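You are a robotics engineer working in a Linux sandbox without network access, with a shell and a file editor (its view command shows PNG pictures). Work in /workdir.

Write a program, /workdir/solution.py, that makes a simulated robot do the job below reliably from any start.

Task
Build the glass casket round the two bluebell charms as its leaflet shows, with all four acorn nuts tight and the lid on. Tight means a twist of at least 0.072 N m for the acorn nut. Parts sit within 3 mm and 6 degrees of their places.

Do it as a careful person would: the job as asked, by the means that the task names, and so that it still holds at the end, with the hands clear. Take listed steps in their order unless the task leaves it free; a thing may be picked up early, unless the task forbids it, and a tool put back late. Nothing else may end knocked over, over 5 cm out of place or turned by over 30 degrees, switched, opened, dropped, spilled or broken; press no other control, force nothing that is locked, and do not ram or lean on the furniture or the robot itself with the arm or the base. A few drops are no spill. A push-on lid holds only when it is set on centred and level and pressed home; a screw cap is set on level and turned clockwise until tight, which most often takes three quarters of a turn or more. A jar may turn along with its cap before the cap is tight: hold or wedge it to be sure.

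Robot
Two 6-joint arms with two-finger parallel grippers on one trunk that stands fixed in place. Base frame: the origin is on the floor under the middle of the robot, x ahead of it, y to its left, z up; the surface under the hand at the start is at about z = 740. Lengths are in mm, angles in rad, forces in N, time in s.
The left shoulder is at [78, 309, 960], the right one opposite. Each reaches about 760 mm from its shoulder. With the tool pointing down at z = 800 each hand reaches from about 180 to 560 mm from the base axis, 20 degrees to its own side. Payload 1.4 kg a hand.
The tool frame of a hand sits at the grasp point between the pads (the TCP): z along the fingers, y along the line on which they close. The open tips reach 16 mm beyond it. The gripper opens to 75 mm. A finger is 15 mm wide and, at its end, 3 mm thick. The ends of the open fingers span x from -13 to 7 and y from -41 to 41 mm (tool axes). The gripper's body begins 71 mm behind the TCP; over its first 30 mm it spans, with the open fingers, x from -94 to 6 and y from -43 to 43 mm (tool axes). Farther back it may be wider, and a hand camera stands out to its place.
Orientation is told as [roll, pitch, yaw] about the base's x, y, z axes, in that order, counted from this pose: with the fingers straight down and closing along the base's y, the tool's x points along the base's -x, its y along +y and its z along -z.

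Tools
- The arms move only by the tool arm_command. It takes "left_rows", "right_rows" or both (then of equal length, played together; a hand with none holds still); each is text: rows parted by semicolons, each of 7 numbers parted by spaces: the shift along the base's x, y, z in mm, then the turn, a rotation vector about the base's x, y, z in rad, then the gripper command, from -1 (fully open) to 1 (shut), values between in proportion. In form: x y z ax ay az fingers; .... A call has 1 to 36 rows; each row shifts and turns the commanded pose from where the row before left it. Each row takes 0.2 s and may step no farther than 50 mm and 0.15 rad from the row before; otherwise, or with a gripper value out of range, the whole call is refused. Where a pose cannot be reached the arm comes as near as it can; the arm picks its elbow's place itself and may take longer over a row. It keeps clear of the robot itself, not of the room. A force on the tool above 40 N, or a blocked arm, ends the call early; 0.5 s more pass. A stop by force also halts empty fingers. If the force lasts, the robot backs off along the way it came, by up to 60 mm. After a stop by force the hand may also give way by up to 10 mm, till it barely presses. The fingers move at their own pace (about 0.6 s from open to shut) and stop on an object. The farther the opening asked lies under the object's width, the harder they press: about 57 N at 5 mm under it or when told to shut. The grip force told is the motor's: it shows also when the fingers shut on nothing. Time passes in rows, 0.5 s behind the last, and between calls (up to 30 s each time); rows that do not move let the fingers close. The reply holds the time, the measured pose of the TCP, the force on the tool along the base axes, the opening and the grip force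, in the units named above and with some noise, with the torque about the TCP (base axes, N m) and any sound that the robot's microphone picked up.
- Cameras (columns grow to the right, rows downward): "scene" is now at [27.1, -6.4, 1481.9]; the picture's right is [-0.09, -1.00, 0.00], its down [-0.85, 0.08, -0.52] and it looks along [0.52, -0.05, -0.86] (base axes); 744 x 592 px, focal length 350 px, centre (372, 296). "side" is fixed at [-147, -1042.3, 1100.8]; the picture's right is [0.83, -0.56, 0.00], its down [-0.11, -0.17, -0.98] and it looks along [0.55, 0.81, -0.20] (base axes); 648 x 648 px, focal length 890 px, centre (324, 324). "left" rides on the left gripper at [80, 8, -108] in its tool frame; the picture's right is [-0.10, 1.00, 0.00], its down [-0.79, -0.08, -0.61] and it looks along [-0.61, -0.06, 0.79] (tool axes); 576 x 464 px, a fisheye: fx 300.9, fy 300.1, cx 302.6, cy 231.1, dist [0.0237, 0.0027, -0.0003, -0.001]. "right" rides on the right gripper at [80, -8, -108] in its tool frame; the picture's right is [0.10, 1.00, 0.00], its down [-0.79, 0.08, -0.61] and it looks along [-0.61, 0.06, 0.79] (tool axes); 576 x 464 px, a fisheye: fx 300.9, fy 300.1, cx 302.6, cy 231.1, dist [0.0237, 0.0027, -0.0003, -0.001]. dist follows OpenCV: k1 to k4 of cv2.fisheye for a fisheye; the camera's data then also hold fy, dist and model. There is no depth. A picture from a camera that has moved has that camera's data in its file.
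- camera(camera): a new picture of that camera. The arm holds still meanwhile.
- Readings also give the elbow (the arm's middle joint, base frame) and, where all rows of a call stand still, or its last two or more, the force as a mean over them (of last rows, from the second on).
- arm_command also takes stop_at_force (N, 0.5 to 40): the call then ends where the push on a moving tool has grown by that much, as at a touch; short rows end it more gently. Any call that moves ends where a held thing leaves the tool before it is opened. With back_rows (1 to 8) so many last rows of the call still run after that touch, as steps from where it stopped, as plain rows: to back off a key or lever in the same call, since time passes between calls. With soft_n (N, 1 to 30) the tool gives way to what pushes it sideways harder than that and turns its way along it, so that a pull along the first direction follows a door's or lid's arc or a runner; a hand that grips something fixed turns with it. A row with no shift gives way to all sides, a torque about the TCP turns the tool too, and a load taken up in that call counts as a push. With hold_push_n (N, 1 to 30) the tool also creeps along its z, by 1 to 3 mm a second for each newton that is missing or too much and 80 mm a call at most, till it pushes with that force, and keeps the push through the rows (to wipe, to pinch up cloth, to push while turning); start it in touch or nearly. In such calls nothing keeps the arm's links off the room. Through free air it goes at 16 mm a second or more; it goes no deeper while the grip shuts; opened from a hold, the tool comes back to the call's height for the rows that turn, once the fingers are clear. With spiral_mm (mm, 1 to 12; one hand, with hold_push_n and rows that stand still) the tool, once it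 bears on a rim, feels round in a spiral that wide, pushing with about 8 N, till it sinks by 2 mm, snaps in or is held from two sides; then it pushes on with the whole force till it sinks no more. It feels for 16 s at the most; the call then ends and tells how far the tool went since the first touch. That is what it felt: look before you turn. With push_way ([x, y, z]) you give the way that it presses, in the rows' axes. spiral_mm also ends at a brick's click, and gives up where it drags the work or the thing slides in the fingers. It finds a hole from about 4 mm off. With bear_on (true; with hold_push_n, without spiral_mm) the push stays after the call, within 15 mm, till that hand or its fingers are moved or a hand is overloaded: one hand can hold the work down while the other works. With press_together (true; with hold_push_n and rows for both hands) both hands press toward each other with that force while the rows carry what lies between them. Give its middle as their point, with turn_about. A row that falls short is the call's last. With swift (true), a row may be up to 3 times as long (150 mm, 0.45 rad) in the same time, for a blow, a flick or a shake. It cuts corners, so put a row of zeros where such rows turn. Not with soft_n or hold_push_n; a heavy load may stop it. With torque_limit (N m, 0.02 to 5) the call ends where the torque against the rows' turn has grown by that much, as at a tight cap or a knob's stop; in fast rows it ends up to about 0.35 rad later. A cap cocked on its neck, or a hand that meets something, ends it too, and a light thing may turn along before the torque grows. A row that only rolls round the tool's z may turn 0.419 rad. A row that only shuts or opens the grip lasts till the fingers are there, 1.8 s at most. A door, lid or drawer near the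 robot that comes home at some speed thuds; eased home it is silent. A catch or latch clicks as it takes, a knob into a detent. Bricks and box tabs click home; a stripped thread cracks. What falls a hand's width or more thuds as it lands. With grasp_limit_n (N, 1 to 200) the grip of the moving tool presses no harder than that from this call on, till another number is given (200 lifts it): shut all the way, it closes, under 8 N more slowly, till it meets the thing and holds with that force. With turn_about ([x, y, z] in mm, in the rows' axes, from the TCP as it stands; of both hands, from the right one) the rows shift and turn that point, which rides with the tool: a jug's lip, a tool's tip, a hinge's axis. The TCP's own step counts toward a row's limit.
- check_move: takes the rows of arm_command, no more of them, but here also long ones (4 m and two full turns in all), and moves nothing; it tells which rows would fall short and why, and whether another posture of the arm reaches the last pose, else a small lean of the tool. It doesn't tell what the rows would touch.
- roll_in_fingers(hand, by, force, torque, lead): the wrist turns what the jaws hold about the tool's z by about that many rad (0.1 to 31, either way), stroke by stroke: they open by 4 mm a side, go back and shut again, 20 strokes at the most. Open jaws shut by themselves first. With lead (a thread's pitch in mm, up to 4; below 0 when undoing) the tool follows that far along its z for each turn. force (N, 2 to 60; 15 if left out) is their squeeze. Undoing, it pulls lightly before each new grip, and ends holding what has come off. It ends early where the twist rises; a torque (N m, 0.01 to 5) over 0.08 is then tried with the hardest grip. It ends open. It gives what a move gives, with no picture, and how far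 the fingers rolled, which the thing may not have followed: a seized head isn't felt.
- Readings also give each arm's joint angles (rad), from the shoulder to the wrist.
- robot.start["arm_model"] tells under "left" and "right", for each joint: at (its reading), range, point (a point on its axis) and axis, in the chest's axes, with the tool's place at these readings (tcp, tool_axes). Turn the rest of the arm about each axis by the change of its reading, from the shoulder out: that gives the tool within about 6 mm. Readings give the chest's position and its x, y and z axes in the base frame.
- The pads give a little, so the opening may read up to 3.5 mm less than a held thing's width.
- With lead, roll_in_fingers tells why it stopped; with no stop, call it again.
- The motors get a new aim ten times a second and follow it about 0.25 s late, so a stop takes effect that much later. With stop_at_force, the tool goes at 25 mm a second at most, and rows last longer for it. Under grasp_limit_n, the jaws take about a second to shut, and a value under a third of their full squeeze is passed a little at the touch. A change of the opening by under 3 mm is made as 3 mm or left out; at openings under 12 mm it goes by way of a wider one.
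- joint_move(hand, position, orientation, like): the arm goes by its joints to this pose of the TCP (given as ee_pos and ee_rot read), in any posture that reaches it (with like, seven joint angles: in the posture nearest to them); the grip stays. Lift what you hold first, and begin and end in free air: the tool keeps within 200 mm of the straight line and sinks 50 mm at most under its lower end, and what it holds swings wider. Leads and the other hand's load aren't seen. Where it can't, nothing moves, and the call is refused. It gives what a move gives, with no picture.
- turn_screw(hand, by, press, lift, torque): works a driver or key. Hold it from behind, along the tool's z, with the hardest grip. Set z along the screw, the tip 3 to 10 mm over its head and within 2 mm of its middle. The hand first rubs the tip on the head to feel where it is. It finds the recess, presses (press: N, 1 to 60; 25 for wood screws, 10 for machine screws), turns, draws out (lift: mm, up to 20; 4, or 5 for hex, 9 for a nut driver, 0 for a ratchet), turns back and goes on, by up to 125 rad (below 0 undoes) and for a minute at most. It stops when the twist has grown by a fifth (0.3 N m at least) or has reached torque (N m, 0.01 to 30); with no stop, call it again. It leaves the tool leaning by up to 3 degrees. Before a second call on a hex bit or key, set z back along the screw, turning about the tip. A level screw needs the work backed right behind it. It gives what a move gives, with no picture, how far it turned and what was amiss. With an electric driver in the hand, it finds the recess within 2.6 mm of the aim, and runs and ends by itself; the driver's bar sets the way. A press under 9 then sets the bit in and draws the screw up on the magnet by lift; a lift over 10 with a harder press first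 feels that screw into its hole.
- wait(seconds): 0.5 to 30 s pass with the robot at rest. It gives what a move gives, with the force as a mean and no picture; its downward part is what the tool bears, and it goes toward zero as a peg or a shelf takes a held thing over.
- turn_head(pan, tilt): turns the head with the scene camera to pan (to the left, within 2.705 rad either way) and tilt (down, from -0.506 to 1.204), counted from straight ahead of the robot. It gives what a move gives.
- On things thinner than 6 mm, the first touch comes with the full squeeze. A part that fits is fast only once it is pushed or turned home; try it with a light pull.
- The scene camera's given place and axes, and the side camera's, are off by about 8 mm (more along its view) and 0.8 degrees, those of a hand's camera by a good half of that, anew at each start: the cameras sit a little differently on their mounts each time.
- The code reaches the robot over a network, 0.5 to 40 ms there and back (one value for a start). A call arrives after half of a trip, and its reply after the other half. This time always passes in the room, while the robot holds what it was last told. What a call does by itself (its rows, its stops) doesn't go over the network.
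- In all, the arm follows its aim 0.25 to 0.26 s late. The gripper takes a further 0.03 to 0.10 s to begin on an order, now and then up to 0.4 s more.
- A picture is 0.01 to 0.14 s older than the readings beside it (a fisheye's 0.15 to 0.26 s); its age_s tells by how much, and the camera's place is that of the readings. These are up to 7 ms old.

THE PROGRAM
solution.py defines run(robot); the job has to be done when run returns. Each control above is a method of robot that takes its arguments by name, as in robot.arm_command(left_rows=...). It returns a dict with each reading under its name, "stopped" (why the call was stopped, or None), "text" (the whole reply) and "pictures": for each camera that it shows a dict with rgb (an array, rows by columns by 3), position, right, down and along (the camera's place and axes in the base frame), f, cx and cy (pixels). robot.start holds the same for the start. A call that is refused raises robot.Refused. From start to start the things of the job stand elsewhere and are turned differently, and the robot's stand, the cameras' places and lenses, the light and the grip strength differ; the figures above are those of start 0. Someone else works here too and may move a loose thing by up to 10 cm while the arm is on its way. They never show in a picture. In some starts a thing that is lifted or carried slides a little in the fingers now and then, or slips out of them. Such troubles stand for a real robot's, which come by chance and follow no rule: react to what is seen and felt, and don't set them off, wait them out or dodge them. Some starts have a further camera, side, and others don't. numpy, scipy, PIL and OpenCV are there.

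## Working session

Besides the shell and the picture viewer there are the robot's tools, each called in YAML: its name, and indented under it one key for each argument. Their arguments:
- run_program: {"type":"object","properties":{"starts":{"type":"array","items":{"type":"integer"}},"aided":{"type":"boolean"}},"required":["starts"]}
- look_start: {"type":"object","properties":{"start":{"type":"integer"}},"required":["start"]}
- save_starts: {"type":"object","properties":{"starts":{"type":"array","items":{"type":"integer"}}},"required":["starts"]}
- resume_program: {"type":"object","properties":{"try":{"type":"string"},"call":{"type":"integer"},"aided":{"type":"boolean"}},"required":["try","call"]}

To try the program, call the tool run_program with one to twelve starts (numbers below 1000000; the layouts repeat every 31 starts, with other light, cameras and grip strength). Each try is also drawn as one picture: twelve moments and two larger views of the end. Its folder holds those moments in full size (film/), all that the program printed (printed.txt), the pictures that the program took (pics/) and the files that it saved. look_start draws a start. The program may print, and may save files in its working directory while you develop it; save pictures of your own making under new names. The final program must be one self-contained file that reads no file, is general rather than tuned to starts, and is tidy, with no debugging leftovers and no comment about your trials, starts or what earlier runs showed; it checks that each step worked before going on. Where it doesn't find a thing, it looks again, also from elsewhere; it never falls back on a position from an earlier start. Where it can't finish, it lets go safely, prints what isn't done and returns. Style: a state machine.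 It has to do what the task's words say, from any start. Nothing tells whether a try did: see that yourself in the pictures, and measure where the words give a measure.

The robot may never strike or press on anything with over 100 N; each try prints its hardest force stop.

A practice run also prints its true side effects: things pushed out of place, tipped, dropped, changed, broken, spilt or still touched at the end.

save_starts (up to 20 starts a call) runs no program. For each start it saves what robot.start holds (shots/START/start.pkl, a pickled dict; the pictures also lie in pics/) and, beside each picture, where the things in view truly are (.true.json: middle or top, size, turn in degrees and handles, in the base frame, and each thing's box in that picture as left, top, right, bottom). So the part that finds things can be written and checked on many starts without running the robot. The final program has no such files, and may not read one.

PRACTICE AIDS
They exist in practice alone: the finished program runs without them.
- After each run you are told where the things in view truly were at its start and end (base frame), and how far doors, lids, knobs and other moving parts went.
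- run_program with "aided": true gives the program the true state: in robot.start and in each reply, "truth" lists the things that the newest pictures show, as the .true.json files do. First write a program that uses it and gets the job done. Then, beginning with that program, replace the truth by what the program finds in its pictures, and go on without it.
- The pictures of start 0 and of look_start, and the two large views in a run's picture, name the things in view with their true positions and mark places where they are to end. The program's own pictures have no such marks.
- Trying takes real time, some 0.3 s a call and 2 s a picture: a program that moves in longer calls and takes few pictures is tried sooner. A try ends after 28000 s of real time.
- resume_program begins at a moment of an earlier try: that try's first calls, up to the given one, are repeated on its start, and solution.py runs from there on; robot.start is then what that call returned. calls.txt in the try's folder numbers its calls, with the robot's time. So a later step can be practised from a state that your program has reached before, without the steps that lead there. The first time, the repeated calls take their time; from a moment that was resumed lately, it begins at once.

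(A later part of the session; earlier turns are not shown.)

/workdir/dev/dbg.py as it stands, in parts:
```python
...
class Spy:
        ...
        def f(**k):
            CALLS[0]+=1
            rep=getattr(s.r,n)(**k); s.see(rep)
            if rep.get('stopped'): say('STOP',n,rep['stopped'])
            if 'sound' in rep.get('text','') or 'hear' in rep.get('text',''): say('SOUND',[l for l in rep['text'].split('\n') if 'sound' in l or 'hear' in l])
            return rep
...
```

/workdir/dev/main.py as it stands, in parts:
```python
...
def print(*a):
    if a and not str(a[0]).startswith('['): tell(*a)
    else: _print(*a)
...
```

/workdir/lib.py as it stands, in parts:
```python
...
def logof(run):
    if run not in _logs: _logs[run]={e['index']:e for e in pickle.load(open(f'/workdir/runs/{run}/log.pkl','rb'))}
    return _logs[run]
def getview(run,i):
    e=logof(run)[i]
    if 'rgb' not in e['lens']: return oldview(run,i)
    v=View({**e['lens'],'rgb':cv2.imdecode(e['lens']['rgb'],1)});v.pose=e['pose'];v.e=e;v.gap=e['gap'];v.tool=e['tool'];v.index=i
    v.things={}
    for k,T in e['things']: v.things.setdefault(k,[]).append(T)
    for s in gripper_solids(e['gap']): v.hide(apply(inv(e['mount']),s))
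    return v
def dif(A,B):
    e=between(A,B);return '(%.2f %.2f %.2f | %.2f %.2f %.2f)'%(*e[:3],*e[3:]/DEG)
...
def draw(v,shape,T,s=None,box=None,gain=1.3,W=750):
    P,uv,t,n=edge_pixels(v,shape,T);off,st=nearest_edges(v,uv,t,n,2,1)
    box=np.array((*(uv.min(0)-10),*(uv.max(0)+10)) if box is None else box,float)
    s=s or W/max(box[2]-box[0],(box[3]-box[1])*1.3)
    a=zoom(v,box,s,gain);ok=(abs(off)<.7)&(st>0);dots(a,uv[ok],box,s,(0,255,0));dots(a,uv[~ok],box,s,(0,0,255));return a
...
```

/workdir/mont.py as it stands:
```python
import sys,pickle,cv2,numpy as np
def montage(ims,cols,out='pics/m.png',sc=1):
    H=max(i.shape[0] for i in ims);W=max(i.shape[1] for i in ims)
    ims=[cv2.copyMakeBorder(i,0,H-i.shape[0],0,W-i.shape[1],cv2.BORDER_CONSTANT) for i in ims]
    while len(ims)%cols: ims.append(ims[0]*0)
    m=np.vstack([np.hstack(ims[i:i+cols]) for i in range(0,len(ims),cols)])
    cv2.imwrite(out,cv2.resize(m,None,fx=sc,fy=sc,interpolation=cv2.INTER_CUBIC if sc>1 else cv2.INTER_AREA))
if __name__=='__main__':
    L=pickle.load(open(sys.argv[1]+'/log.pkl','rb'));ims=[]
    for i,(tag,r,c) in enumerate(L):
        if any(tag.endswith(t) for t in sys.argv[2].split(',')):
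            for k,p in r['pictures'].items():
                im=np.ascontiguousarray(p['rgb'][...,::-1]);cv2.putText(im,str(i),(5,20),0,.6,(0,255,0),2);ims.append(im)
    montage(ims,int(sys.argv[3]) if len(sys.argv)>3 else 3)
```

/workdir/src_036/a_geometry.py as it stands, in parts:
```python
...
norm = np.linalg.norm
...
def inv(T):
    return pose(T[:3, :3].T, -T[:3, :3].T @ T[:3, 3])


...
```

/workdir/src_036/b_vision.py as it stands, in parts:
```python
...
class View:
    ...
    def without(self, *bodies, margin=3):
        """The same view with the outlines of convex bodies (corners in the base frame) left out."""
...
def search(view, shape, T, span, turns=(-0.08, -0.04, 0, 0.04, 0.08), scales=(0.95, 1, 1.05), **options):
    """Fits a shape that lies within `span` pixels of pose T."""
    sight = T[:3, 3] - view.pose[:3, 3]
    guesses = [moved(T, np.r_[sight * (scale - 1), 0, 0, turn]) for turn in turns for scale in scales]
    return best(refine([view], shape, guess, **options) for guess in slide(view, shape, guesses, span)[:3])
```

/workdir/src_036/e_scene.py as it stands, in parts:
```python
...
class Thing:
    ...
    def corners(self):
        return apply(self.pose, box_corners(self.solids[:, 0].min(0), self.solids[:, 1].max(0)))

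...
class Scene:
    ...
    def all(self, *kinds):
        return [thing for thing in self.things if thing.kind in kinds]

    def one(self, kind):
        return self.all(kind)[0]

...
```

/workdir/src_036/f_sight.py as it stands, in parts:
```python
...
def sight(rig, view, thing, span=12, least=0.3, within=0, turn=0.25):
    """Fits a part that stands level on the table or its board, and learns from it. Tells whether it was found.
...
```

run_program:
  starts: [62,64,65,66,67,68,69,70,71,73,75,76]
  aided: true

```text
start 62: the program ran to its end; ended at 3338 s after 1950 calls; force stops 1, the hardest at 40 N; side effects: casket lid is still touched; picture: runs/036_start62/film.png
truly, at the start (base frame, mm): casket base middle [533.0, 13.0, 773.0], turned -116.0 degrees; velvet cushion middle [390.0, 52.0, 746.0], turned 155.0 degrees; bluebell charm middle [571.0, -310.0, 754.0], turned -86.0 degrees; bluebell charm middle [356.0, -260.0, 749.0], turned 58.0 degrees; long pane middle [608.0, 225.0, 771.0], turned -105.0 degrees; short pane middle [562.0, 237.0, 771.0], turned -105.0 degrees; long pane middle [516.0, 250.0, 771.0], turned -105.0 degrees; short pane middle [469.0, 263.0, 771.0], turned -105.0 degrees; casket rim middle [585.0, -155.0, 759.0], turned -90.0 degrees; casket lid middle [408.0, -147.0, 753.0], turned -18.0 degrees; acorn nut middle [617.0, -306.0, 755.0], turned 154.0 degrees; acorn nut middle [685.0, -240.0, 747.0], turned -150.0 degrees; acorn nut middle [642.0, -256.0, 747.0], turned -6.0 degrees; acorn nut middle [515.0, -321.0, 755.0], turned 73.0 degrees; pane board middle [539.0, 244.0, 750.0], turned -105.0 degrees; acorn board middle [506.0, -298.0, 744.0], turned -92.0 degrees
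truly, at the end (base frame, mm): casket base middle [371.0, 23.0, 773.0], turned -79.0 degrees; velvet cushion middle [372.0, 23.0, 758.0], turned -79.0 degrees; bluebell charm middle [360.0, 47.0, 767.0], turned 96.0 degrees; bluebell charm middle [370.0, -4.0, 767.0], turned 95.0 degrees; long pane middle [408.0, 30.0, 775.0], turned -79.0 degrees; short pane middle [382.0, -33.0, 775.0], turned 11.0 degrees; long pane middle [335.0, 16.0, 775.0], turned -79.0 degrees; short pane middle [361.0, 79.0, 775.0], turned 11.0 degrees; casket rim middle [372.0, 23.0, 800.0], turned 101.0 degrees; casket lid middle [554.0, -154.0, 850.0], turned 89.0 degrees; acorn nut middle [419.0, -26.0, 811.0], turned 76.0 degrees; acorn nut middle [397.0, 86.0, 811.0], turned -116.0 degrees; acorn nut middle [324.0, 72.0, 811.0], turned -125.0 degrees; acorn nut middle [346.0, -40.0, 811.0], turned -105.0 degrees; rim board middle [585.0, -155.0, 748.0], turned -90.0 degrees; acorn board middle [509.0, -297.0, 744.0], turned -91.0 degrees
[465] gather_nuts: the nut was missed by the fingers
[1798] fit_lid: the base is not where it was
[1832] fit_lid: the base is not where it was
[1834] recover: the lid slipped out of the fingers
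[1899] fit_lid: the base is not where it was
[1917] fit_lid: the base is not where it was
[1934] fit_lid: the lid is not where it was
[1950] fit_lid: the base is not where it was
[1950] END recover setbacks 8 tight 4 seated 12

start 64: the program ran to its end; ended at 704 s after 317 calls; force stops 1, the hardest at 40 N; side effects: casket cushion on the floor; picture: runs/036_start64/film.png
truly, at the start (base frame, mm): casket base middle [510.0, 88.0, 773.0], turned -86.0 degrees; velvet cushion middle [332.0, 110.0, 746.0], turned -12.0 degrees; bluebell charm middle [694.0, -154.0, 746.0], turned 85.0 degrees; bluebell charm middle [312.0, -345.0, 746.0], turned 17.0 degrees; long pane middle [476.0, 239.0, 771.0], turned -98.0 degrees; short pane middle [428.0, 246.0, 771.0], turned -98.0 degrees; long pane middle [381.0, 252.0, 771.0], turned -98.0 degrees; short pane middle [333.0, 259.0, 771.0], turned -98.0 degrees; casket rim middle [532.0, -113.0, 759.0], turned -94.0 degrees; casket lid middle [391.0, -118.0, 753.0], turned -102.0 degrees; acorn nut middle [280.0, -231.0, 747.0], turned 2.0 degrees; acorn nut middle [387.0, 3.0, 747.0], turned -66.0 degrees; acorn nut middle [312.0, -151.0, 747.0], turned -139.0 degrees; acorn nut middle [362.0, 44.0, 747.0], turned 177.0 degrees; acorn board middle [460.0, -245.0, 744.0], turned -90.0 degrees; pane board middle [404.0, 249.0, 750.0], turned -98.0 degrees
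truly, at the end (base frame, mm): casket base middle [337.0, 49.0, 773.0], turned -3.0 degrees; velvet cushion middle [172.0, 536.0, 6.0], turned -123.0 degrees; bluebell charm middle [694.0, -154.0, 746.0], turned 85.0 degrees; bluebell charm middle [312.0, -345.0, 746.0], turned 17.0 degrees; long pane middle [476.0, 239.0, 771.0], turned -98.0 degrees; short pane middle [428.0, 246.0, 771.0], turned -98.0 degrees; long pane middle [381.0, 252.0, 771.0], turned -98.0 degrees; short pane middle [333.0, 259.0, 771.0], turned -98.0 degrees; casket rim middle [532.0, -113.0, 759.0], turned -94.0 degrees; casket lid middle [391.0, -118.0, 753.0], turned -102.0 degrees; acorn nut middle [280.0, -231.0, 747.0], turned 2.0 degrees; acorn nut middle [381.0, -10.0, 746.0], turned -165.0 degrees; acorn nut middle [312.0, -151.0, 747.0], turned -139.0 degrees; acorn nut middle [305.0, -18.0, 746.0], turned 119.0 degrees; pane board middle [404.0, 249.0, 750.0], turned -98.0 degrees; rim board middle [532.0, -113.0, 748.0], turned -94.0 degrees
[214] fit_cushion: the base is not where it was
[226] fit_cushion: the cushion slipped out of the fingers
[242] recover: the cushion is not found
[257] recover: the cushion is not found
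[272] recover: the cushion is not found
[287] recover: the cushion is not found
[302] recover: the cushion is not found
[317] recover: the cushion is not found
[317] END recover setbacks 8 tight 0 seated 0

start 65: the program ran to its end; ended at 3338 s after 2010 calls; force stops 1, the hardest at 42 N; side effects: casket lid is still touched; picture: runs/036_start65/film.png
truly, at the start (base frame, mm): casket base middle [569.0, 60.0, 773.0], turned 93.0 degrees; velvet cushion middle [460.0, 72.0, 746.0], turned 80.0 degrees; bluebell charm middle [715.0, -251.0, 746.0], turned 82.0 degrees; bluebell charm middle [660.0, -382.0, 746.0], turned 86.0 degrees; long pane middle [509.0, 225.0, 771.0], turned -100.0 degrees; short pane middle [462.0, 233.0, 771.0], turned -100.0 degrees; long pane middle [414.0, 241.0, 771.0], turned -100.0 degrees; short pane middle [367.0, 249.0, 771.0], turned -100.0 degrees; casket rim middle [586.0, -115.0, 759.0], turned -81.0 degrees; casket lid middle [398.0, -65.0, 753.0], turned 165.0 degrees; acorn nut middle [422.0, -248.0, 754.0], turned 59.0 degrees; acorn nut middle [353.0, -335.0, 747.0], turned 147.0 degrees; acorn nut middle [492.0, -306.0, 746.0], turned -142.0 degrees; acorn nut middle [530.0, -209.0, 749.0], turned 82.0 degrees; acorn board middle [514.0, -260.0, 744.0], turned -92.0 degrees; fluted bead middle [460.0, -395.0, 752.0], turned 0.0 degrees
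truly, at the end (base frame, mm): casket base middle [377.0, 5.0, 773.0], turned 85.0 degrees; velvet cushion middle [377.0, 4.0, 758.0], turned 85.0 degrees; bluebell charm middle [384.0, -24.0, 767.0], turned -97.0 degrees; bluebell charm middle [387.0, 29.0, 767.0], turned -91.0 degrees; long pane middle [414.0, 1.0, 775.0], turned -95.0 degrees; short pane middle [371.0, -52.0, 775.0], turned -5.0 degrees; long pane middle [339.0, 8.0, 775.0], turned -95.0 degrees; short pane middle [381.0, 61.0, 775.0], turned -5.0 degrees; casket rim middle [376.0, 5.0, 800.0], turned 85.0 degrees; casket lid middle [377.0, 5.0, 833.0], turned -95.0 degrees; acorn nut middle [409.0, -55.0, 811.0], turned -88.0 degrees; acorn nut middle [335.0, -49.0, 811.0], turned -160.0 degrees; acorn nut middle [418.0, 58.0, 811.0], turned -23.0 degrees; acorn nut middle [344.0, 65.0, 811.0], turned 118.0 degrees; pane board middle [436.0, 238.0, 750.0], turned -99.0 degrees; rim board middle [586.0, -115.0, 748.0], turned -81.0 degrees
[128] place_base: the base slipped out of the fingers
[346] fit_panes: the long pane is not in its place
[1856] fit_lid: the base is not where it was
[1887] fit_lid: the base is not where it was
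[1916] fit_lid: the base is not where it was
[1947] fit_lid: the base is not where it was
[1978] fit_lid: the base is not where it was
[2010] fit_lid: the base is not where it was
[2010] END recover setbacks 8 tight 4 seated 12

start 66: the program ran to its end; ended at 1181 s after 751 calls; force stops 0; side effects: casket base is still touched; casket pane is still touched; picture: runs/036_start66/film.png
truly, at the start (base frame, mm): casket base middle [598.0, 63.0, 773.0], turned 75.0 degrees; velvet cushion middle [402.0, 65.0, 746.0], turned -5.0 degrees; bluebell charm middle [572.0, -293.0, 754.0], turned 177.0 degrees; bluebell charm middle [539.0, -181.0, 746.0], turned -171.0 degrees; long pane middle [584.0, 233.0, 771.0], turned -96.0 degrees; short pane middle [536.0, 238.0, 771.0], turned -96.0 degrees; long pane middle [488.0, 243.0, 771.0], turned -96.0 degrees; short pane middle [440.0, 248.0, 771.0], turned -96.0 degrees; casket rim middle [637.0, -138.0, 759.0], turned -93.0 degrees; casket lid middle [429.0, -169.0, 753.0], turned 113.0 degrees; acorn nut middle [476.0, -39.0, 747.0], turned 80.0 degrees; acorn nut middle [492.0, 13.0, 747.0], turned 168.0 degrees; acorn nut middle [383.0, -331.0, 747.0], turned -23.0 degrees; acorn nut middle [784.0, -171.0, 747.0], turned 112.0 degrees; pane board middle [512.0, 241.0, 750.0], turned -96.0 degrees; fluted bead middle [510.0, -395.0, 752.0], turned 0.0 degrees
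truly, at the end (base frame, mm): casket base middle [400.0, -5.0, 837.0], turned 88.0 degrees; velvet cushion middle [396.0, -11.0, 823.0], turned -92.0 degrees; bluebell charm middle [391.0, 17.0, 819.0], turned 91.0 degrees; bluebell charm middle [390.0, -28.0, 844.0], turned 89.0 degrees; long pane middle [437.0, -8.0, 833.0], turned 88.0 degrees; short pane middle [398.0, -54.0, 866.0], turned -7.0 degrees; long pane middle [364.0, 0.0, 843.0], turned -92.0 degrees; short pane middle [402.0, 45.0, 810.0], turned -7.0 degrees; casket rim middle [500.0, 13.0, 742.0], turned -93.0 degrees; casket lid middle [429.0, -169.0, 753.0], turned 113.0 degrees; acorn nut middle [411.0, -283.0, 746.0], turned -91.0 degrees; acorn nut middle [568.0, 17.0, 746.0], turned -160.0 degrees; acorn nut middle [383.0, -331.0, 747.0], turned -23.0 degrees; acorn nut middle [409.0, 152.0, 746.0], turned 133.0 degrees; pane board middle [508.0, 241.0, 750.0], turned -96.0 degrees; rim board middle [637.0, -138.0, 748.0], turned -93.0 degrees
[681] fit_rim: the base is not where it was
[688] fit_rim: the base is not where it was
[705] fit_rim: the rim was missed by the fingers
[712] fit_rim: the rim is not where it was
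[729] fit_rim: the rim was missed by the fingers
[750] fit_rim: the base is not where it was
[751] recover: no place to put the rim down
[751] recover: no place to put the rim down
[751] END recover setbacks 8 tight 0 seated 7

start 67: the program ran to its end; ended at 2615 s after 1612 calls; force stops 0; side effects: none; picture: runs/036_start67/film.png
truly, at the start (base frame, mm): casket base middle [518.0, -110.0, 773.0], turned 74.0 degrees; velvet cushion middle [429.0, 38.0, 746.0], turned 167.0 degrees; bluebell charm middle [192.0, -229.0, 754.0], turned -46.0 degrees; bluebell charm middle [301.0, -411.0, 754.0], turned -113.0 degrees; long pane middle [694.0, 50.0, 771.0], turned -121.0 degrees; short pane middle [653.0, 74.0, 771.0], turned -121.0 degrees; long pane middle [611.0, 99.0, 771.0], turned -121.0 degrees; short pane middle [570.0, 123.0, 771.0], turned -121.0 degrees; casket rim middle [390.0, -267.0, 759.0], turned -133.0 degrees; casket lid middle [326.0, -156.0, 753.0], turned -132.0 degrees; acorn nut middle [402.0, -449.0, 747.0], turned 19.0 degrees; acorn nut middle [305.0, -47.0, 747.0], turned 100.0 degrees; acorn nut middle [517.0, -472.0, 747.0], turned 44.0 degrees; acorn nut middle [349.0, 1.0, 747.0], turned 81.0 degrees; barrel bead middle [230.0, -435.0, 756.0], turned -45.0 degrees; acorn board middle [258.0, -343.0, 744.0], turned -137.0 degrees
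truly, at the end (base frame, mm): casket base middle [351.0, -77.0, 773.0], turned 72.0 degrees; velvet cushion middle [352.0, -76.0, 758.0], turned 73.0 degrees; bluebell charm middle [369.0, -53.0, 767.0], turned -110.0 degrees; bluebell charm middle [353.0, -103.0, 767.0], turned -109.0 degrees; long pane middle [387.0, -88.0, 775.0], turned -107.0 degrees; short pane middle [335.0, -131.0, 775.0], turned 162.0 degrees; long pane middle [316.0, -65.0, 775.0], turned 73.0 degrees; short pane middle [369.0, -22.0, 775.0], turned 162.0 degrees; casket rim middle [352.0, -77.0, 800.0], turned -108.0 degrees; casket lid middle [377.0, -522.0, 753.0], turned -59.0 degrees; acorn nut middle [370.0, -142.0, 812.0], turned -70.0 degrees; acorn nut middle [299.0, -120.0, 812.0], turned -61.0 degrees; acorn nut middle [333.0, -11.0, 812.0], turned 97.0 degrees; acorn nut middle [303.0, -206.0, 749.0], turned 163.0 degrees; rim board middle [390.0, -266.0, 748.0], turned -133.0 degrees; acorn board middle [259.0, -342.0, 744.0], turned -137.0 degrees
[522] fit_panes: the short pane does not go to its seat
[711] fit_panes: the short pane does not go to its seat
[1220] fit_nuts: the nut has swung too far in the fingers
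    result = _quantile(arr,
                       quantiles=q,
    ...<2 lines>...
                       out=out,
                       weights=wgt)
    slices_having_nans = np.isnan(arr[-1, ...])
                                  ~~~^^^^^^^^^
IndexError: index -1 is out of bounds for axis 0 with size 0

start 68: the program ran to its end; ended at 714 s after 416 calls; force stops 0; side effects: none; picture: runs/036_start68/film.png
truly, at the start (base frame, mm): casket base middle [554.0, 144.0, 773.0], turned -174.0 degrees; velvet cushion middle [392.0, 207.0, 746.0], turned 50.0 degrees; bluebell charm middle [359.0, -230.0, 746.0], turned 4.0 degrees; bluebell charm middle [481.0, -31.0, 746.0], turned 15.0 degrees; long pane middle [554.0, 419.0, 771.0], turned -71.0 degrees; short pane middle [509.0, 403.0, 771.0], turned -71.0 degrees; long pane middle [463.0, 387.0, 771.0], turned -71.0 degrees; short pane middle [418.0, 371.0, 771.0], turned -71.0 degrees; casket rim middle [590.0, 8.0, 759.0], turned -90.0 degrees; casket lid middle [367.0, 2.0, 753.0], turned -29.0 degrees; acorn nut middle [417.0, 88.0, 747.0], turned 129.0 degrees; acorn nut middle [347.0, 96.0, 747.0], turned 19.0 degrees; acorn nut middle [408.0, -176.0, 755.0], turned -4.0 degrees; acorn nut middle [726.0, -98.0, 747.0], turned -55.0 degrees; pane board middle [486.0, 395.0, 750.0], turned -71.0 degrees; acorn board middle [510.0, -145.0, 744.0], turned -90.0 degrees
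truly, at the end (base frame, mm): casket base middle [368.0, -7.0, 773.0], turned 88.0 degrees; velvet cushion middle [367.0, -7.0, 758.0], turned 89.0 degrees; bluebell charm middle [376.0, 19.0, 767.0], turned -93.0 degrees; bluebell charm middle [376.0, -33.0, 767.0], turned -91.0 degrees; long pane middle [331.0, -7.0, 775.0], turned 88.0 degrees; short pane middle [367.0, -65.0, 775.0], turned -2.0 degrees; long pane middle [405.0, -8.0, 775.0], turned -92.0 degrees; short pane middle [369.0, 50.0, 775.0], turned -2.0 degrees; casket rim middle [590.0, 8.0, 759.0], turned -90.0 degrees; casket lid middle [369.0, -402.0, 753.0], turned -3.0 degrees; acorn nut middle [417.0, 88.0, 747.0], turned 129.0 degrees; acorn nut middle [347.0, 96.0, 747.0], turned 19.0 degrees; acorn nut middle [408.0, -176.0, 755.0], turned -4.0 degrees; acorn nut middle [726.0, -98.0, 747.0], turned -55.0 degrees; acorn board middle [510.0, -145.0, 744.0], turned -90.0 degrees; fluted bead middle [460.0, -245.0, 752.0], turned 0.0 degrees
[181] fit_charms: the charm is not in its place
[416] gather_nuts: the nut cannot be raked
[416] gather_nuts: the nut cannot be raked
[416] gather_nuts: the nut cannot be raked
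[416] gather_nuts: the nut cannot be raked
[416] gather_nuts: the nut cannot be raked
[416] gather_nuts: the nut cannot be raked
[416] gather_nuts: the nut cannot be raked
[416] END recover setbacks 8 tight 0 seated 7

start 69: the program ran to its end; ended at 474 s after 264 calls; force stops 0; side effects: none; picture: runs/036_start69/film.png
truly, at the start (base frame, mm): casket base middle [556.0, 195.0, 773.0], turned -2.0 degrees; velvet cushion middle [380.0, 198.0, 746.0], turned -60.0 degrees; bluebell charm middle [372.0, -183.0, 753.0], turned 78.0 degrees; bluebell charm middle [683.0, -122.0, 746.0], turned -160.0 degrees; long pane middle [566.0, 377.0, 771.0], turned -108.0 degrees; short pane middle [520.0, 392.0, 771.0], turned -108.0 degrees; long pane middle [475.0, 407.0, 771.0], turned -108.0 degrees; short pane middle [429.0, 422.0, 771.0], turned -108.0 degrees; casket rim middle [585.0, -5.0, 759.0], turned -90.0 degrees; casket lid middle [402.0, -10.0, 753.0], turned -163.0 degrees; acorn nut middle [344.0, 114.0, 747.0], turned 142.0 degrees; acorn nut middle [606.0, 106.0, 747.0], turned -17.0 degrees; acorn nut middle [537.0, -104.0, 755.0], turned -52.0 degrees; acorn nut middle [493.0, -28.0, 747.0], turned -153.0 degrees; pane board middle [498.0, 400.0, 750.0], turned -108.0 degrees; acorn board middle [509.0, -138.0, 744.0], turned -87.0 degrees
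truly, at the end (base frame, mm): casket base middle [369.0, 11.0, 773.0], turned -91.0 degrees; velvet cushion middle [369.0, 11.0, 758.0], turned -91.0 degrees; bluebell charm middle [360.0, -15.0, 767.0], turned 91.0 degrees; bluebell charm middle [683.0, -122.0, 746.0], turned -160.0 degrees; long pane middle [566.0, 377.0, 771.0], turned -108.0 degrees; short pane middle [520.0, 392.0, 771.0], turned -108.0 degrees; long pane middle [475.0, 407.0, 771.0], turned -108.0 degrees; short pane middle [429.0, 422.0, 771.0], turned -108.0 degrees; casket rim middle [585.0, -5.0, 759.0], turned -90.0 degrees; casket lid middle [377.0, -434.0, 753.0], turned 179.0 degrees; acorn nut middle [344.0, 114.0, 747.0], turned 142.0 degrees; acorn nut middle [606.0, 106.0, 747.0], turned -17.0 degrees; acorn nut middle [539.0, -106.0, 754.0], turned -51.0 degrees; acorn nut middle [497.0, 23.0, 746.0], turned 102.0 degrees; acorn board middle [509.0, -138.0, 744.0], turned -87.0 degrees; rim board middle [585.0, -5.0, 748.0], turned -90.0 degrees
[82] place_base: the lid slipped out of the fingers
[218] fit_charms: the charm is not in its place
[264] fit_charms: the charm cannot be raked
[264] fit_charms: the charm cannot be raked
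[264] fit_charms: the charm cannot be raked
[264] fit_charms: the charm cannot be raked
[264] fit_charms: the charm cannot be raked
[264] fit_charms: the charm cannot be raked
[264] END recover setbacks 8 tight 0 seated 2

start 70: the program ran to its end; ended at 1224 s after 681 calls; force stops 0; side effects: casket rim is still touched; picture: runs/036_start70/film.png
truly, at the start (base frame, mm): casket base middle [528.0, 63.0, 773.0], turned -81.0 degrees; velvet cushion middle [405.0, 63.0, 746.0], turned 11.0 degrees; bluebell charm middle [640.0, -301.0, 754.0], turned -139.0 degrees; bluebell charm middle [350.0, -378.0, 746.0], turned -158.0 degrees; long pane middle [524.0, 243.0, 771.0], turned -86.0 degrees; short pane middle [476.0, 239.0, 771.0], turned -86.0 degrees; long pane middle [429.0, 236.0, 771.0], turned -86.0 degrees; short pane middle [381.0, 232.0, 771.0], turned -86.0 degrees; casket rim middle [585.0, -155.0, 759.0], turned -90.0 degrees; casket lid middle [459.0, -144.0, 753.0], turned 77.0 degrees; acorn nut middle [617.0, -33.0, 747.0], turned -16.0 degrees; acorn nut middle [344.0, -255.0, 747.0], turned 51.0 degrees; acorn nut middle [345.0, -317.0, 747.0], turned -167.0 degrees; acorn nut middle [707.0, -235.0, 747.0], turned 177.0 degrees; acorn board middle [510.0, -295.0, 744.0], turned -90.0 degrees; fluted bead middle [460.0, -395.0, 752.0], turned 0.0 degrees
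truly, at the end (base frame, mm): casket base middle [370.0, -2.0, 773.0], turned -88.0 degrees; velvet cushion middle [370.0, -2.0, 758.0], turned -88.0 degrees; bluebell charm middle [362.0, -29.0, 767.0], turned 92.0 degrees; bluebell charm middle [360.0, 24.0, 767.0], turned 93.0 degrees; long pane middle [333.0, -3.0, 775.0], turned -89.0 degrees; short pane middle [372.0, -59.0, 775.0], turned 2.0 degrees; long pane middle [407.0, 0.0, 775.0], turned -89.0 degrees; short pane middle [368.0, 55.0, 775.0], turned 2.0 degrees; casket rim middle [375.0, -1.0, 828.0], turned 91.0 degrees; casket lid middle [459.0, -144.0, 753.0], turned 77.0 degrees; acorn nut middle [617.0, -33.0, 747.0], turned -16.0 degrees; acorn nut middle [344.0, -255.0, 747.0], turned 51.0 degrees; acorn nut middle [345.0, -317.0, 747.0], turned -167.0 degrees; acorn nut middle [707.0, -235.0, 747.0], turned 177.0 degrees; rim board middle [585.0, -155.0, 748.0], turned -90.0 degrees; pane board middle [451.0, 237.0, 750.0], turned -86.0 degrees
[172] fit_charms: the charm is not in its place
[439] fit_rim: the base is not where it was
[470] fit_rim: the base is not where it was
[500] fit_rim: the base is not where it was
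[543] fit_rim: the base is not where it was
[596] fit_rim: the base is not where it was
[646] fit_rim: the base is not where it was
[681] fit_rim: the base is not where it was
[681] END recover setbacks 8 tight 0 seated 7

start 71: the program ran to its end; ended at 1251 s after 786 calls; force stops 0; side effects: none; picture: runs/036_start71/film.png
truly, at the start (base frame, mm): casket base middle [558.0, 67.0, 773.0], turned 80.0 degrees; velvet cushion middle [424.0, 95.0, 746.0], turned -136.0 degrees; bluebell charm middle [343.0, -212.0, 746.0], turned -74.0 degrees; bluebell charm middle [385.0, -291.0, 754.0], turned -174.0 degrees; long pane middle [522.0, 276.0, 771.0], turned -85.0 degrees; short pane middle [475.0, 272.0, 771.0], turned -85.0 degrees; long pane middle [427.0, 268.0, 771.0], turned -85.0 degrees; short pane middle [379.0, 264.0, 771.0], turned -85.0 degrees; casket rim middle [575.0, -120.0, 759.0], turned -93.0 degrees; casket lid middle [409.0, -49.0, 753.0], turned -99.0 degrees; acorn nut middle [327.0, -19.0, 747.0], turned 5.0 degrees; acorn nut middle [680.0, -196.0, 747.0], turned -27.0 degrees; acorn nut middle [531.0, -282.0, 755.0], turned 173.0 degrees; acorn nut middle [372.0, -161.0, 747.0], turned 164.0 degrees; pane board middle [451.0, 270.0, 750.0], turned -85.0 degrees; acorn board middle [502.0, -255.0, 744.0], turned -89.0 degrees
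truly, at the end (base frame, mm): casket base middle [363.0, 97.0, 773.0], turned 88.0 degrees; velvet cushion middle [363.0, 97.0, 758.0], turned 88.0 degrees; bluebell charm middle [373.0, 122.0, 767.0], turned -92.0 degrees; bluebell charm middle [370.0, 70.0, 767.0], turned -92.0 degrees; long pane middle [400.0, 97.0, 775.0], turned -92.0 degrees; short pane middle [362.0, 40.0, 775.0], turned -1.0 degrees; long pane middle [327.0, 98.0, 775.0], turned -92.0 degrees; short pane middle [365.0, 154.0, 775.0], turned -2.0 degrees; casket rim middle [364.0, 97.0, 800.0], turned -92.0 degrees; casket lid middle [409.0, -49.0, 753.0], turned -99.0 degrees; acorn nut middle [328.0, 155.0, 812.0], turned -27.0 degrees; acorn nut middle [680.0, -196.0, 747.0], turned -27.0 degrees; acorn nut middle [532.0, -280.0, 754.0], turned 85.0 degrees; acorn nut middle [372.0, -161.0, 747.0], turned 164.0 degrees; acorn board middle [502.0, -255.0, 744.0], turned -89.0 degrees; fluted bead middle [460.0, -345.0, 752.0], turned 0.0 degrees
[187] fit_charms: the charm is not in its place
[248] fit_charms: the charm is not in its place
[510] fit_panes: the short pane is not in its place
[745] fit_nuts: the fingers came down on the nut
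[756] fit_nuts: the fingers came down on the nut
[766] fit_nuts: the fingers came down on the nut
[776] fit_nuts: the fingers came down on the nut
[786] fit_nuts: the fingers came down on the nut
[786] END recover setbacks 8 tight 0 seated 9

start 73: the program ran to its end; ended at 3459 s after 2171 calls; force stops 1, the hardest at 40 N; side effects: casket lid is still touched; picture: runs/036_start73/film.png
truly, at the start (base frame, mm): casket base middle [547.0, -21.0, 773.0], turned -103.0 degrees; velvet cushion middle [400.0, 11.0, 746.0], turned -30.0 degrees; bluebell charm middle [343.0, -83.0, 746.0], turned -81.0 degrees; bluebell charm middle [572.0, -337.0, 754.0], turned -141.0 degrees; long pane middle [599.0, 194.0, 771.0], turned -73.0 degrees; short pane middle [553.0, 179.0, 771.0], turned -73.0 degrees; long pane middle [507.0, 165.0, 771.0], turned -73.0 degrees; short pane middle [461.0, 150.0, 771.0], turned -73.0 degrees; casket rim middle [574.0, -191.0, 759.0], turned -91.0 degrees; casket lid middle [460.0, -220.0, 753.0], turned -79.0 degrees; acorn nut middle [693.0, -265.0, 747.0], turned -137.0 degrees; acorn nut middle [370.0, -178.0, 747.0], turned -122.0 degrees; acorn nut middle [341.0, -247.0, 747.0], turned 162.0 degrees; acorn nut middle [704.0, -219.0, 747.0], turned 28.0 degrees; acorn board middle [514.0, -356.0, 744.0], turned -95.0 degrees; fluted bead middle [460.0, -445.0, 752.0], turned 0.0 degrees
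truly, at the end (base frame, mm): casket base middle [392.0, 18.0, 773.0], turned -103.0 degrees; velvet cushion middle [392.0, 17.0, 758.0], turned 76.0 degrees; bluebell charm middle [393.0, -12.0, 767.0], turned -107.0 degrees; bluebell charm middle [406.0, 39.0, 767.0], turned -103.0 degrees; long pane middle [428.0, 9.0, 775.0], turned -103.0 degrees; short pane middle [378.0, -38.0, 775.0], turned -13.0 degrees; long pane middle [355.0, 27.0, 775.0], turned -103.0 degrees; short pane middle [404.0, 73.0, 775.0], turned -13.0 degrees; casket rim middle [391.0, 18.0, 800.0], turned 76.0 degrees; casket lid middle [394.0, 29.0, 818.0], turned 77.0 degrees; acorn nut middle [441.0, 65.0, 811.0], turned 51.0 degrees; acorn nut middle [414.0, -46.0, 811.0], turned -20.0 degrees; acorn nut middle [342.0, -29.0, 811.0], turned 130.0 degrees; acorn nut middle [369.0, 82.0, 811.0], turned -83.0 degrees; pane board middle [530.0, 172.0, 750.0], turned -73.0 degrees; rim board middle [574.0, -191.0, 748.0], turned -91.0 degrees
[592] fit_nuts: the base is not where it was
[629] fit_nuts: the nut has swung too far in the fingers
[660] fit_nuts: the base is not where it was
[2002] fit_lid: the base is not where it was
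[2030] fit_lid: the base is not where it was
[2062] fit_lid: the base is not where it was
[2136] fit_lid: the lid is not in its place
[2171] fit_lid: the base is not where it was
[2171] END recover setbacks 8 tight 4 seated 12

start 75: the program ran to its end; ended at 1141 s after 655 calls; force stops 0; side effects: none; picture: runs/036_start75/film.png
truly, at the start (base frame, mm): casket base middle [639.0, 39.0, 773.0], turned -91.0 degrees; velvet cushion middle [515.0, 82.0, 746.0], turned -53.0 degrees; bluebell charm middle [447.0, -189.0, 746.0], turned 3.0 degrees; bluebell charm middle [442.0, -317.0, 754.0], turned 144.0 degrees; long pane middle [610.0, 239.0, 771.0], turned -102.0 degrees; short pane middle [563.0, 249.0, 771.0], turned -102.0 degrees; long pane middle [516.0, 259.0, 771.0], turned -102.0 degrees; short pane middle [469.0, 269.0, 771.0], turned -102.0 degrees; casket rim middle [602.0, -145.0, 759.0], turned -76.0 degrees; casket lid middle [423.0, -80.0, 753.0], turned 128.0 degrees; acorn nut middle [443.0, -228.0, 749.0], turned 90.0 degrees; acorn nut middle [389.0, -248.0, 747.0], turned 115.0 degrees; acorn nut middle [619.0, -316.0, 755.0], turned -113.0 degrees; acorn nut middle [526.0, -303.0, 755.0], turned -68.0 degrees; acorn board middle [564.0, -282.0, 744.0], turned -90.0 degrees; fluted bead middle [510.0, -395.0, 752.0], turned 0.0 degrees
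truly, at the end (base frame, mm): casket base middle [414.0, 129.0, 773.0], turned -92.0 degrees; velvet cushion middle [413.0, 129.0, 758.0], turned -92.0 degrees; bluebell charm middle [420.0, 103.0, 767.0], turned -90.0 degrees; bluebell charm middle [422.0, 156.0, 767.0], turned -92.0 degrees; long pane middle [450.0, 128.0, 775.0], turned 88.0 degrees; short pane middle [415.0, 187.0, 775.0], turned -2.0 degrees; long pane middle [376.0, 131.0, 775.0], turned 88.0 degrees; short pane middle [412.0, 72.0, 775.0], turned -2.0 degrees; casket rim middle [413.0, 129.0, 800.0], turned -92.0 degrees; casket lid middle [423.0, -80.0, 753.0], turned 128.0 degrees; acorn nut middle [443.0, -228.0, 749.0], turned 90.0 degrees; acorn nut middle [379.0, 188.0, 814.0], turned 19.0 degrees; acorn nut middle [616.0, -315.0, 754.0], turned 160.0 degrees; acorn nut middle [528.0, -301.0, 754.0], turned 20.0 degrees; pane board middle [542.0, 254.0, 750.0], turned -102.0 degrees; glass pearl middle [510.0, -495.0, 755.0], turned 0.0 degrees
[108] place_base: the base slipped out of the fingers
[547] fit_nuts: the base is not where it was
[610] fit_nuts: the base is not where it was
[617] fit_nuts: the base is not where it was
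[624] fit_nuts: the base is not where it was
[631] fit_nuts: the base is not where it was
[638] fit_nuts: the base is not where it was
[655] fit_nuts: the base is not where it was
[655] END recover setbacks 8 tight 0 seated 9

start 76: the program ran to its end; ended at 1134 s after 457 calls; force stops 0; side effects: none; picture: runs/036_start76/film.png
truly, at the start (base frame, mm): casket base middle [550.0, 83.0, 773.0], turned 80.0 degrees; velvet cushion middle [382.0, 40.0, 746.0], turned 90.0 degrees; bluebell charm middle [429.0, -229.0, 754.0], turned -11.0 degrees; bluebell charm middle [354.0, -67.0, 746.0], turned -136.0 degrees; long pane middle [502.0, 321.0, 771.0], turned -60.0 degrees; short pane middle [461.0, 297.0, 771.0], turned -60.0 degrees; long pane middle [420.0, 273.0, 771.0], turned -60.0 degrees; short pane middle [378.0, 248.0, 771.0], turned -60.0 degrees; casket rim middle [589.0, -80.0, 759.0], turned -89.0 degrees; casket lid middle [440.0, -105.0, 753.0], turned -90.0 degrees; acorn nut middle [505.0, -77.0, 747.0], turned -125.0 degrees; acorn nut middle [541.0, -250.0, 754.0], turned -133.0 degrees; acorn nut middle [334.0, -237.0, 747.0], turned -71.0 degrees; acorn nut middle [506.0, -161.0, 747.0], turned -78.0 degrees; pane board middle [440.0, 285.0, 750.0], turned -60.0 degrees; fluted bead middle [460.0, -345.0, 752.0], turned 0.0 degrees
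truly, at the end (base frame, mm): casket base middle [367.0, 45.0, 773.0], turned 90.0 degrees; velvet cushion middle [368.0, 45.0, 758.0], turned 89.0 degrees; bluebell charm middle [379.0, 71.0, 769.0], turned -93.0 degrees; bluebell charm middle [354.0, -67.0, 746.0], turned -136.0 degrees; long pane middle [502.0, 321.0, 771.0], turned -60.0 degrees; short pane middle [461.0, 297.0, 771.0], turned -60.0 degrees; long pane middle [420.0, 273.0, 771.0], turned -60.0 degrees; short pane middle [378.0, 248.0, 771.0], turned -60.0 degrees; casket rim middle [589.0, -80.0, 759.0], turned -89.0 degrees; casket lid middle [440.0, -105.0, 753.0], turned -90.0 degrees; acorn nut middle [505.0, -77.0, 747.0], turned -125.0 degrees; acorn nut middle [542.0, -250.0, 754.0], turned -133.0 degrees; acorn nut middle [334.0, -237.0, 747.0], turned -71.0 degrees; acorn nut middle [506.0, -161.0, 747.0], turned -78.0 degrees; spare green bead middle [515.0, -345.0, 758.0], turned 0.0 degrees; faceted bead middle [460.0, -395.0, 758.0], turned 0.0 degrees
[174] fit_charms: the charm slipped out of the fingers
[216] recover: not found: a charm
[256] recover: not found: a charm
[297] recover: not found: a charm
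[337] recover: not found: a charm
[377] recover: not found: a charm
[417] recover: not found: a charm
[457] recover: not found: a charm
[457] END recover setbacks 8 tight 0 seated 1
```

```bash
cd /workdir
for s in 62 65 73; do echo == $s; grep -n "STATE fit_lid" -A9 runs/036_start$s/detail.txt | head -12 | cut -c1-190; done; echo == 70; grep "STATE fit_rim" -A9 runs/036_start70/detail.txt | head -12 | cut -c1-190;  echo == 64; grep "STATE fit_cushion" -A12 runs/036_start64/detail.txt | head -16 | cut -c1-190; grep -c TROUBLE dry_all.txt; grep TROUBLE dry_all.txt | sed 's/\].*TROUBLE/ /'
```

```text
== 62
502:[1784] STATE fit_lid 4238 2917.3
503-[1784] take lid right tilt 0 cost 0.0 (407.6 -157.0 739.2 yaw -19.1 slant 0.0) -> (375.5 16.1 795.7 yaw 99.8 slant 0.0)
504-[1787] sight right lid True (0.12 0.18 -0.80 | 0.00 0.00 0.17) 3 3
505-[1798]    hold lid 0.65 89 (0.24 -0.16 -0.24 | 0.03 -0.05 0.29) 0.65 (0.00 -0.00 -0.00 | 0.00 0.00 0.00)
506-[1798] sight right base False (0.00 0.00 0.00 | 0.00 0.00 0.00) 80 80
507-[1798] fit_lid: the base is not where it was
508-[1798] CHECKPOINT 1798_recover
509-[1798] STATE recover 4261 2947.5
510-[1801]    hold lid 0.67 90 (0.09 0.02 -0.03 | 0.41 0.02 -0.13) 0.68 (-0.00 -0.00 -0.00 | 0.01 0.00 0.00)
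511-[1811]    down (0.69 -0.16 -2.63 | 0.00 -0.31 -0.10)
--
517:[1818] STATE fit_lid 4290 2983.7
== 65
528:[1847] STATE fit_lid 4366 2993.2
529-[1847] take lid right tilt 0 cost 0.0 (376.3 -408.7 740.0 yaw 0.2 slant 0.0) -> (374.5 13.9 795.0 yaw 86.8 slant 0.0)
530-[1850] sight right lid True (-0.65 -1.20 -0.92 | 0.00 0.00 0.02) None 78
531-[1856]    hold lid 0.67 86 (-1.80 -0.21 0.26 | 0.15 -3.70 0.22) 0.67 (0.00 -0.00 0.01 | 0.03 -0.06 -0.01)
532-[1856] sight right base False (0.00 0.00 0.00 | 0.00 0.00 0.00) 77 77
533-[1856] fit_lid: the base is not where it was
534-[1856] CHECKPOINT 1856_recover
535-[1856] STATE recover 4389 3018.3
536-[1860]    hold lid 0.7 86 (-0.39 -0.02 -0.16 | 0.47 -1.30 -0.12) 0.71 (-0.01 0.00 0.03 | -0.08 0.03 0.00)
537-[1871]    down (1.08 0.66 -1.50 | 0.15 -0.40 -0.34)
--
543:[1878] STATE fit_lid 4426 3056.2
== 73
555:[1988] STATE fit_lid 4799 3150.2
556-[1988] take lid right tilt 0 cost 0.0 (470.6 -217.0 739.6 yaw -77.9 slant 0.0) -> (394.8 22.7 795.2 yaw -102.9 slant 0.0)
557-[1991] sight right lid True (-0.09 1.05 -0.79 | 0.00 0.00 -0.10) 4 4
558-[2002]    hold lid 0.57 93 (0.67 -0.28 1.97 | 0.93 0.02 0.28) 0.57 (0.01 -0.02 -0.03 | -0.04 -0.02 -0.01)
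559-[2002] sight right base False (0.00 0.00 0.00 | 0.00 0.00 0.00) 91 91
560-[2002] fit_lid: the base is not where it was
561-[2002] CHECKPOINT 2002_recover
562-[2002] STATE recover 4820 3178.4
563-[2006]    hold lid 0.65 93 (0.06 -0.03 -0.19 | -0.46 -0.08 -0.23) 0.65 (0.02 0.02 -0.04 | 0.07 -0.05 -0.01)
564-[2014]    down (-0.59 0.07 -2.13 | -0.02 0.62 -0.00)
--
570:[2021] STATE fit_lid 4851 3214.0
== 70
[425] STATE fit_rim 828 709.7
[425] take rim right tilt 0 cost 2.17 (587.0 -142.9 757.0 yaw -89.5 slant 0.0) -> (368.1 5.8 799.3 yaw 92.7 slant 0.0)
[428] sight right rim True (-0.39 2.34 -1.98 | 0.00 0.00 1.82) None 19
[439]    hold rim 0.62 155 (0.47 0.30 1.31 | -0.05 -0.60 -0.12) 0.62 (0.00 -0.00 -0.01 | 0.01 0.02 -0.00)
[439] sight right base False (0.00 0.00 0.00 | 0.00 0.00 0.00) 18 18
[439] fit_rim: the base is not where it was
[439] CHECKPOINT 0439_recover
[439] STATE recover 867 744.7
[442]    hold rim 0.55 155 (0.05 0.09 0.17 | 0.02 -0.06 -0.13) 0.55 (0.00 -0.00 -0.00 | -0.00 -0.01 0.00)
[450]    down (1.61 -0.40 -1.88 | 0.14 -0.30 -0.43)
--
[457] STATE fit_rim 913 782.4
== 64
[144] STATE fit_cushion 316 319.9
[144] take cushion right tilt 5 cost 4.89 (328.1 -516.3 740.0 yaw 29.9 slant 0.0) -> (339.0 89.4 752.8 yaw 179.7 slant 0.0)
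[147] sight right cushion True (-1.32 -0.11 0.10 | 0.00 0.00 -0.11) None 5
[155]    hold cushion 0.25 97 (0.18 0.00 -0.52 | 0.58 -2.13 0.52) 0.41 (1.56 -0.06 -0.18 | 0.69 -3.57 0.84)
[155] sight right base True (0.54 2.01 -0.35 | 0.00 0.00 0.24) 4 4
[155]    miss [ -3.7    1.58 -36.64] [-0.6   7.01  0.67]
[158] STOP arm_command stopped in row 3 (right hand): the force on the tool passed its limit at 40 N (the readings are from after the stop); the commanded pose is now the measured one
[160]    hold cushion 0.29 98 (-0.61 0.13 -0.48 | -0.48 -2.74 -0.03) 0.4 (0.32 -0.24 0.78 | -0.83 -1.75 -0.39)
[160] sight right base True (-2.51 1.75 0.34 | 0.00 0.00 -0.61) 4 4
[160]    miss [-9.01  2.72 -5.78] [ 0.12  4.52 -0.5 ]
[170]    hold cushion 0.37 98 (-0.45 0.06 0.57 | 0.38 -0.53 -0.23) 0.37 (-0.02 0.01 0.03 | 0.09 0.05 -0.00)
[170] sight right base True (1.12 -0.96 -0.67 | 0.00 0.00 -0.14) 4 4
[170]    miss [ 0.48 -1.76 -2.93] [ 0.2   0.75 -0.39]
--
[220] STATE fit_cushion 429 422.5
[220] take cushion left tilt 5 cost 9.0 (335.7 46.7 752.6 yaw 177.0 slant 0.0) -> (335.7 46.7 752.6 yaw 177.0 slant 0.0)
7
1 [10s  fit_charms no rake
5 [24s  fit_charms no rake
14 [115s  fit_panes no rack plan
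19 [131s  gather_nuts no rake
20 [3s  place_base no way to move the cushion
22 [4s  place_base no way to move the cushion
25 [153s  gather_nuts no rake
```

```bash
cd /workdir; export OMP_NUM_THREADS=1; cat >> lib.py <<'E'
def world(v):
    sc=Scene();sc.things=[Thing(k,T) for k,T in v.e['things']];b=sc.one('base')
    for t in sc.things:
        s=inv(b.pose)@t.pose
        if t is not b and t.kind in('cushion','charm','long pane','short pane','rim','nut') and (abs(s[:2,3])<(62,42)).all() and 5<s[2,3]<63 and not(v.e['hold'] is not None and norm((v.tool@v.e['hold'])[:3,3]-t.place)<4 and v.gap<60): b.parts[t]=s
    return sc
def heldthing(v,sc): return min(sc.things,key=lambda t:norm((v.tool@v.e['hold'])[:3,3]-t.place))
E
cat > t6.py <<'E'
from lib import *
ims=[]
for r,i in((62,1798),(65,1856),(70,439),(66,681),(73,592),(75,547)):
    run=f'036_start{r}';i=max(k for k in logof(run) if k<=i);v=getview(run,i);sc=world(v);b=sc.one('base');h=heldthing(v,sc)
    c=v.without(h.corners());f=search(c,b.shape,b.pose,12)
    print(r,i,h.kind,len(b.parts),round(f.score,2),f.count,f.pose is not None and dif(b.pose,f.pose))
    ims.append(draw(c,b.shape,b.pose,box=(60,0,560,400),s=1.0))
montage(ims,3)
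E
python3 t6.py
```

```text
62 1798 lid 12 0.58 91 (-3.83 0.38 -18.11 | -0.77 -3.77 0.02)
65 1856 lid 12 0.46 91 (11.92 0.36 -2.15 | -0.67 -10.47 -0.69)
70 439 rim 7 0.66 39 (-2.33 2.08 -13.11 | 0.38 3.73 0.71)
66 681 rim 8 0.37 80 (1.47 -0.64 -2.38 | -0.38 -0.65 -1.80)
73 592 nut 8 0.51 326 (-1.82 2.46 -0.80 | 2.02 2.30 0.10)
75 547 nut 8 0.42 243 (-3.46 -4.45 3.46 | -4.01 2.54 0.41)
```

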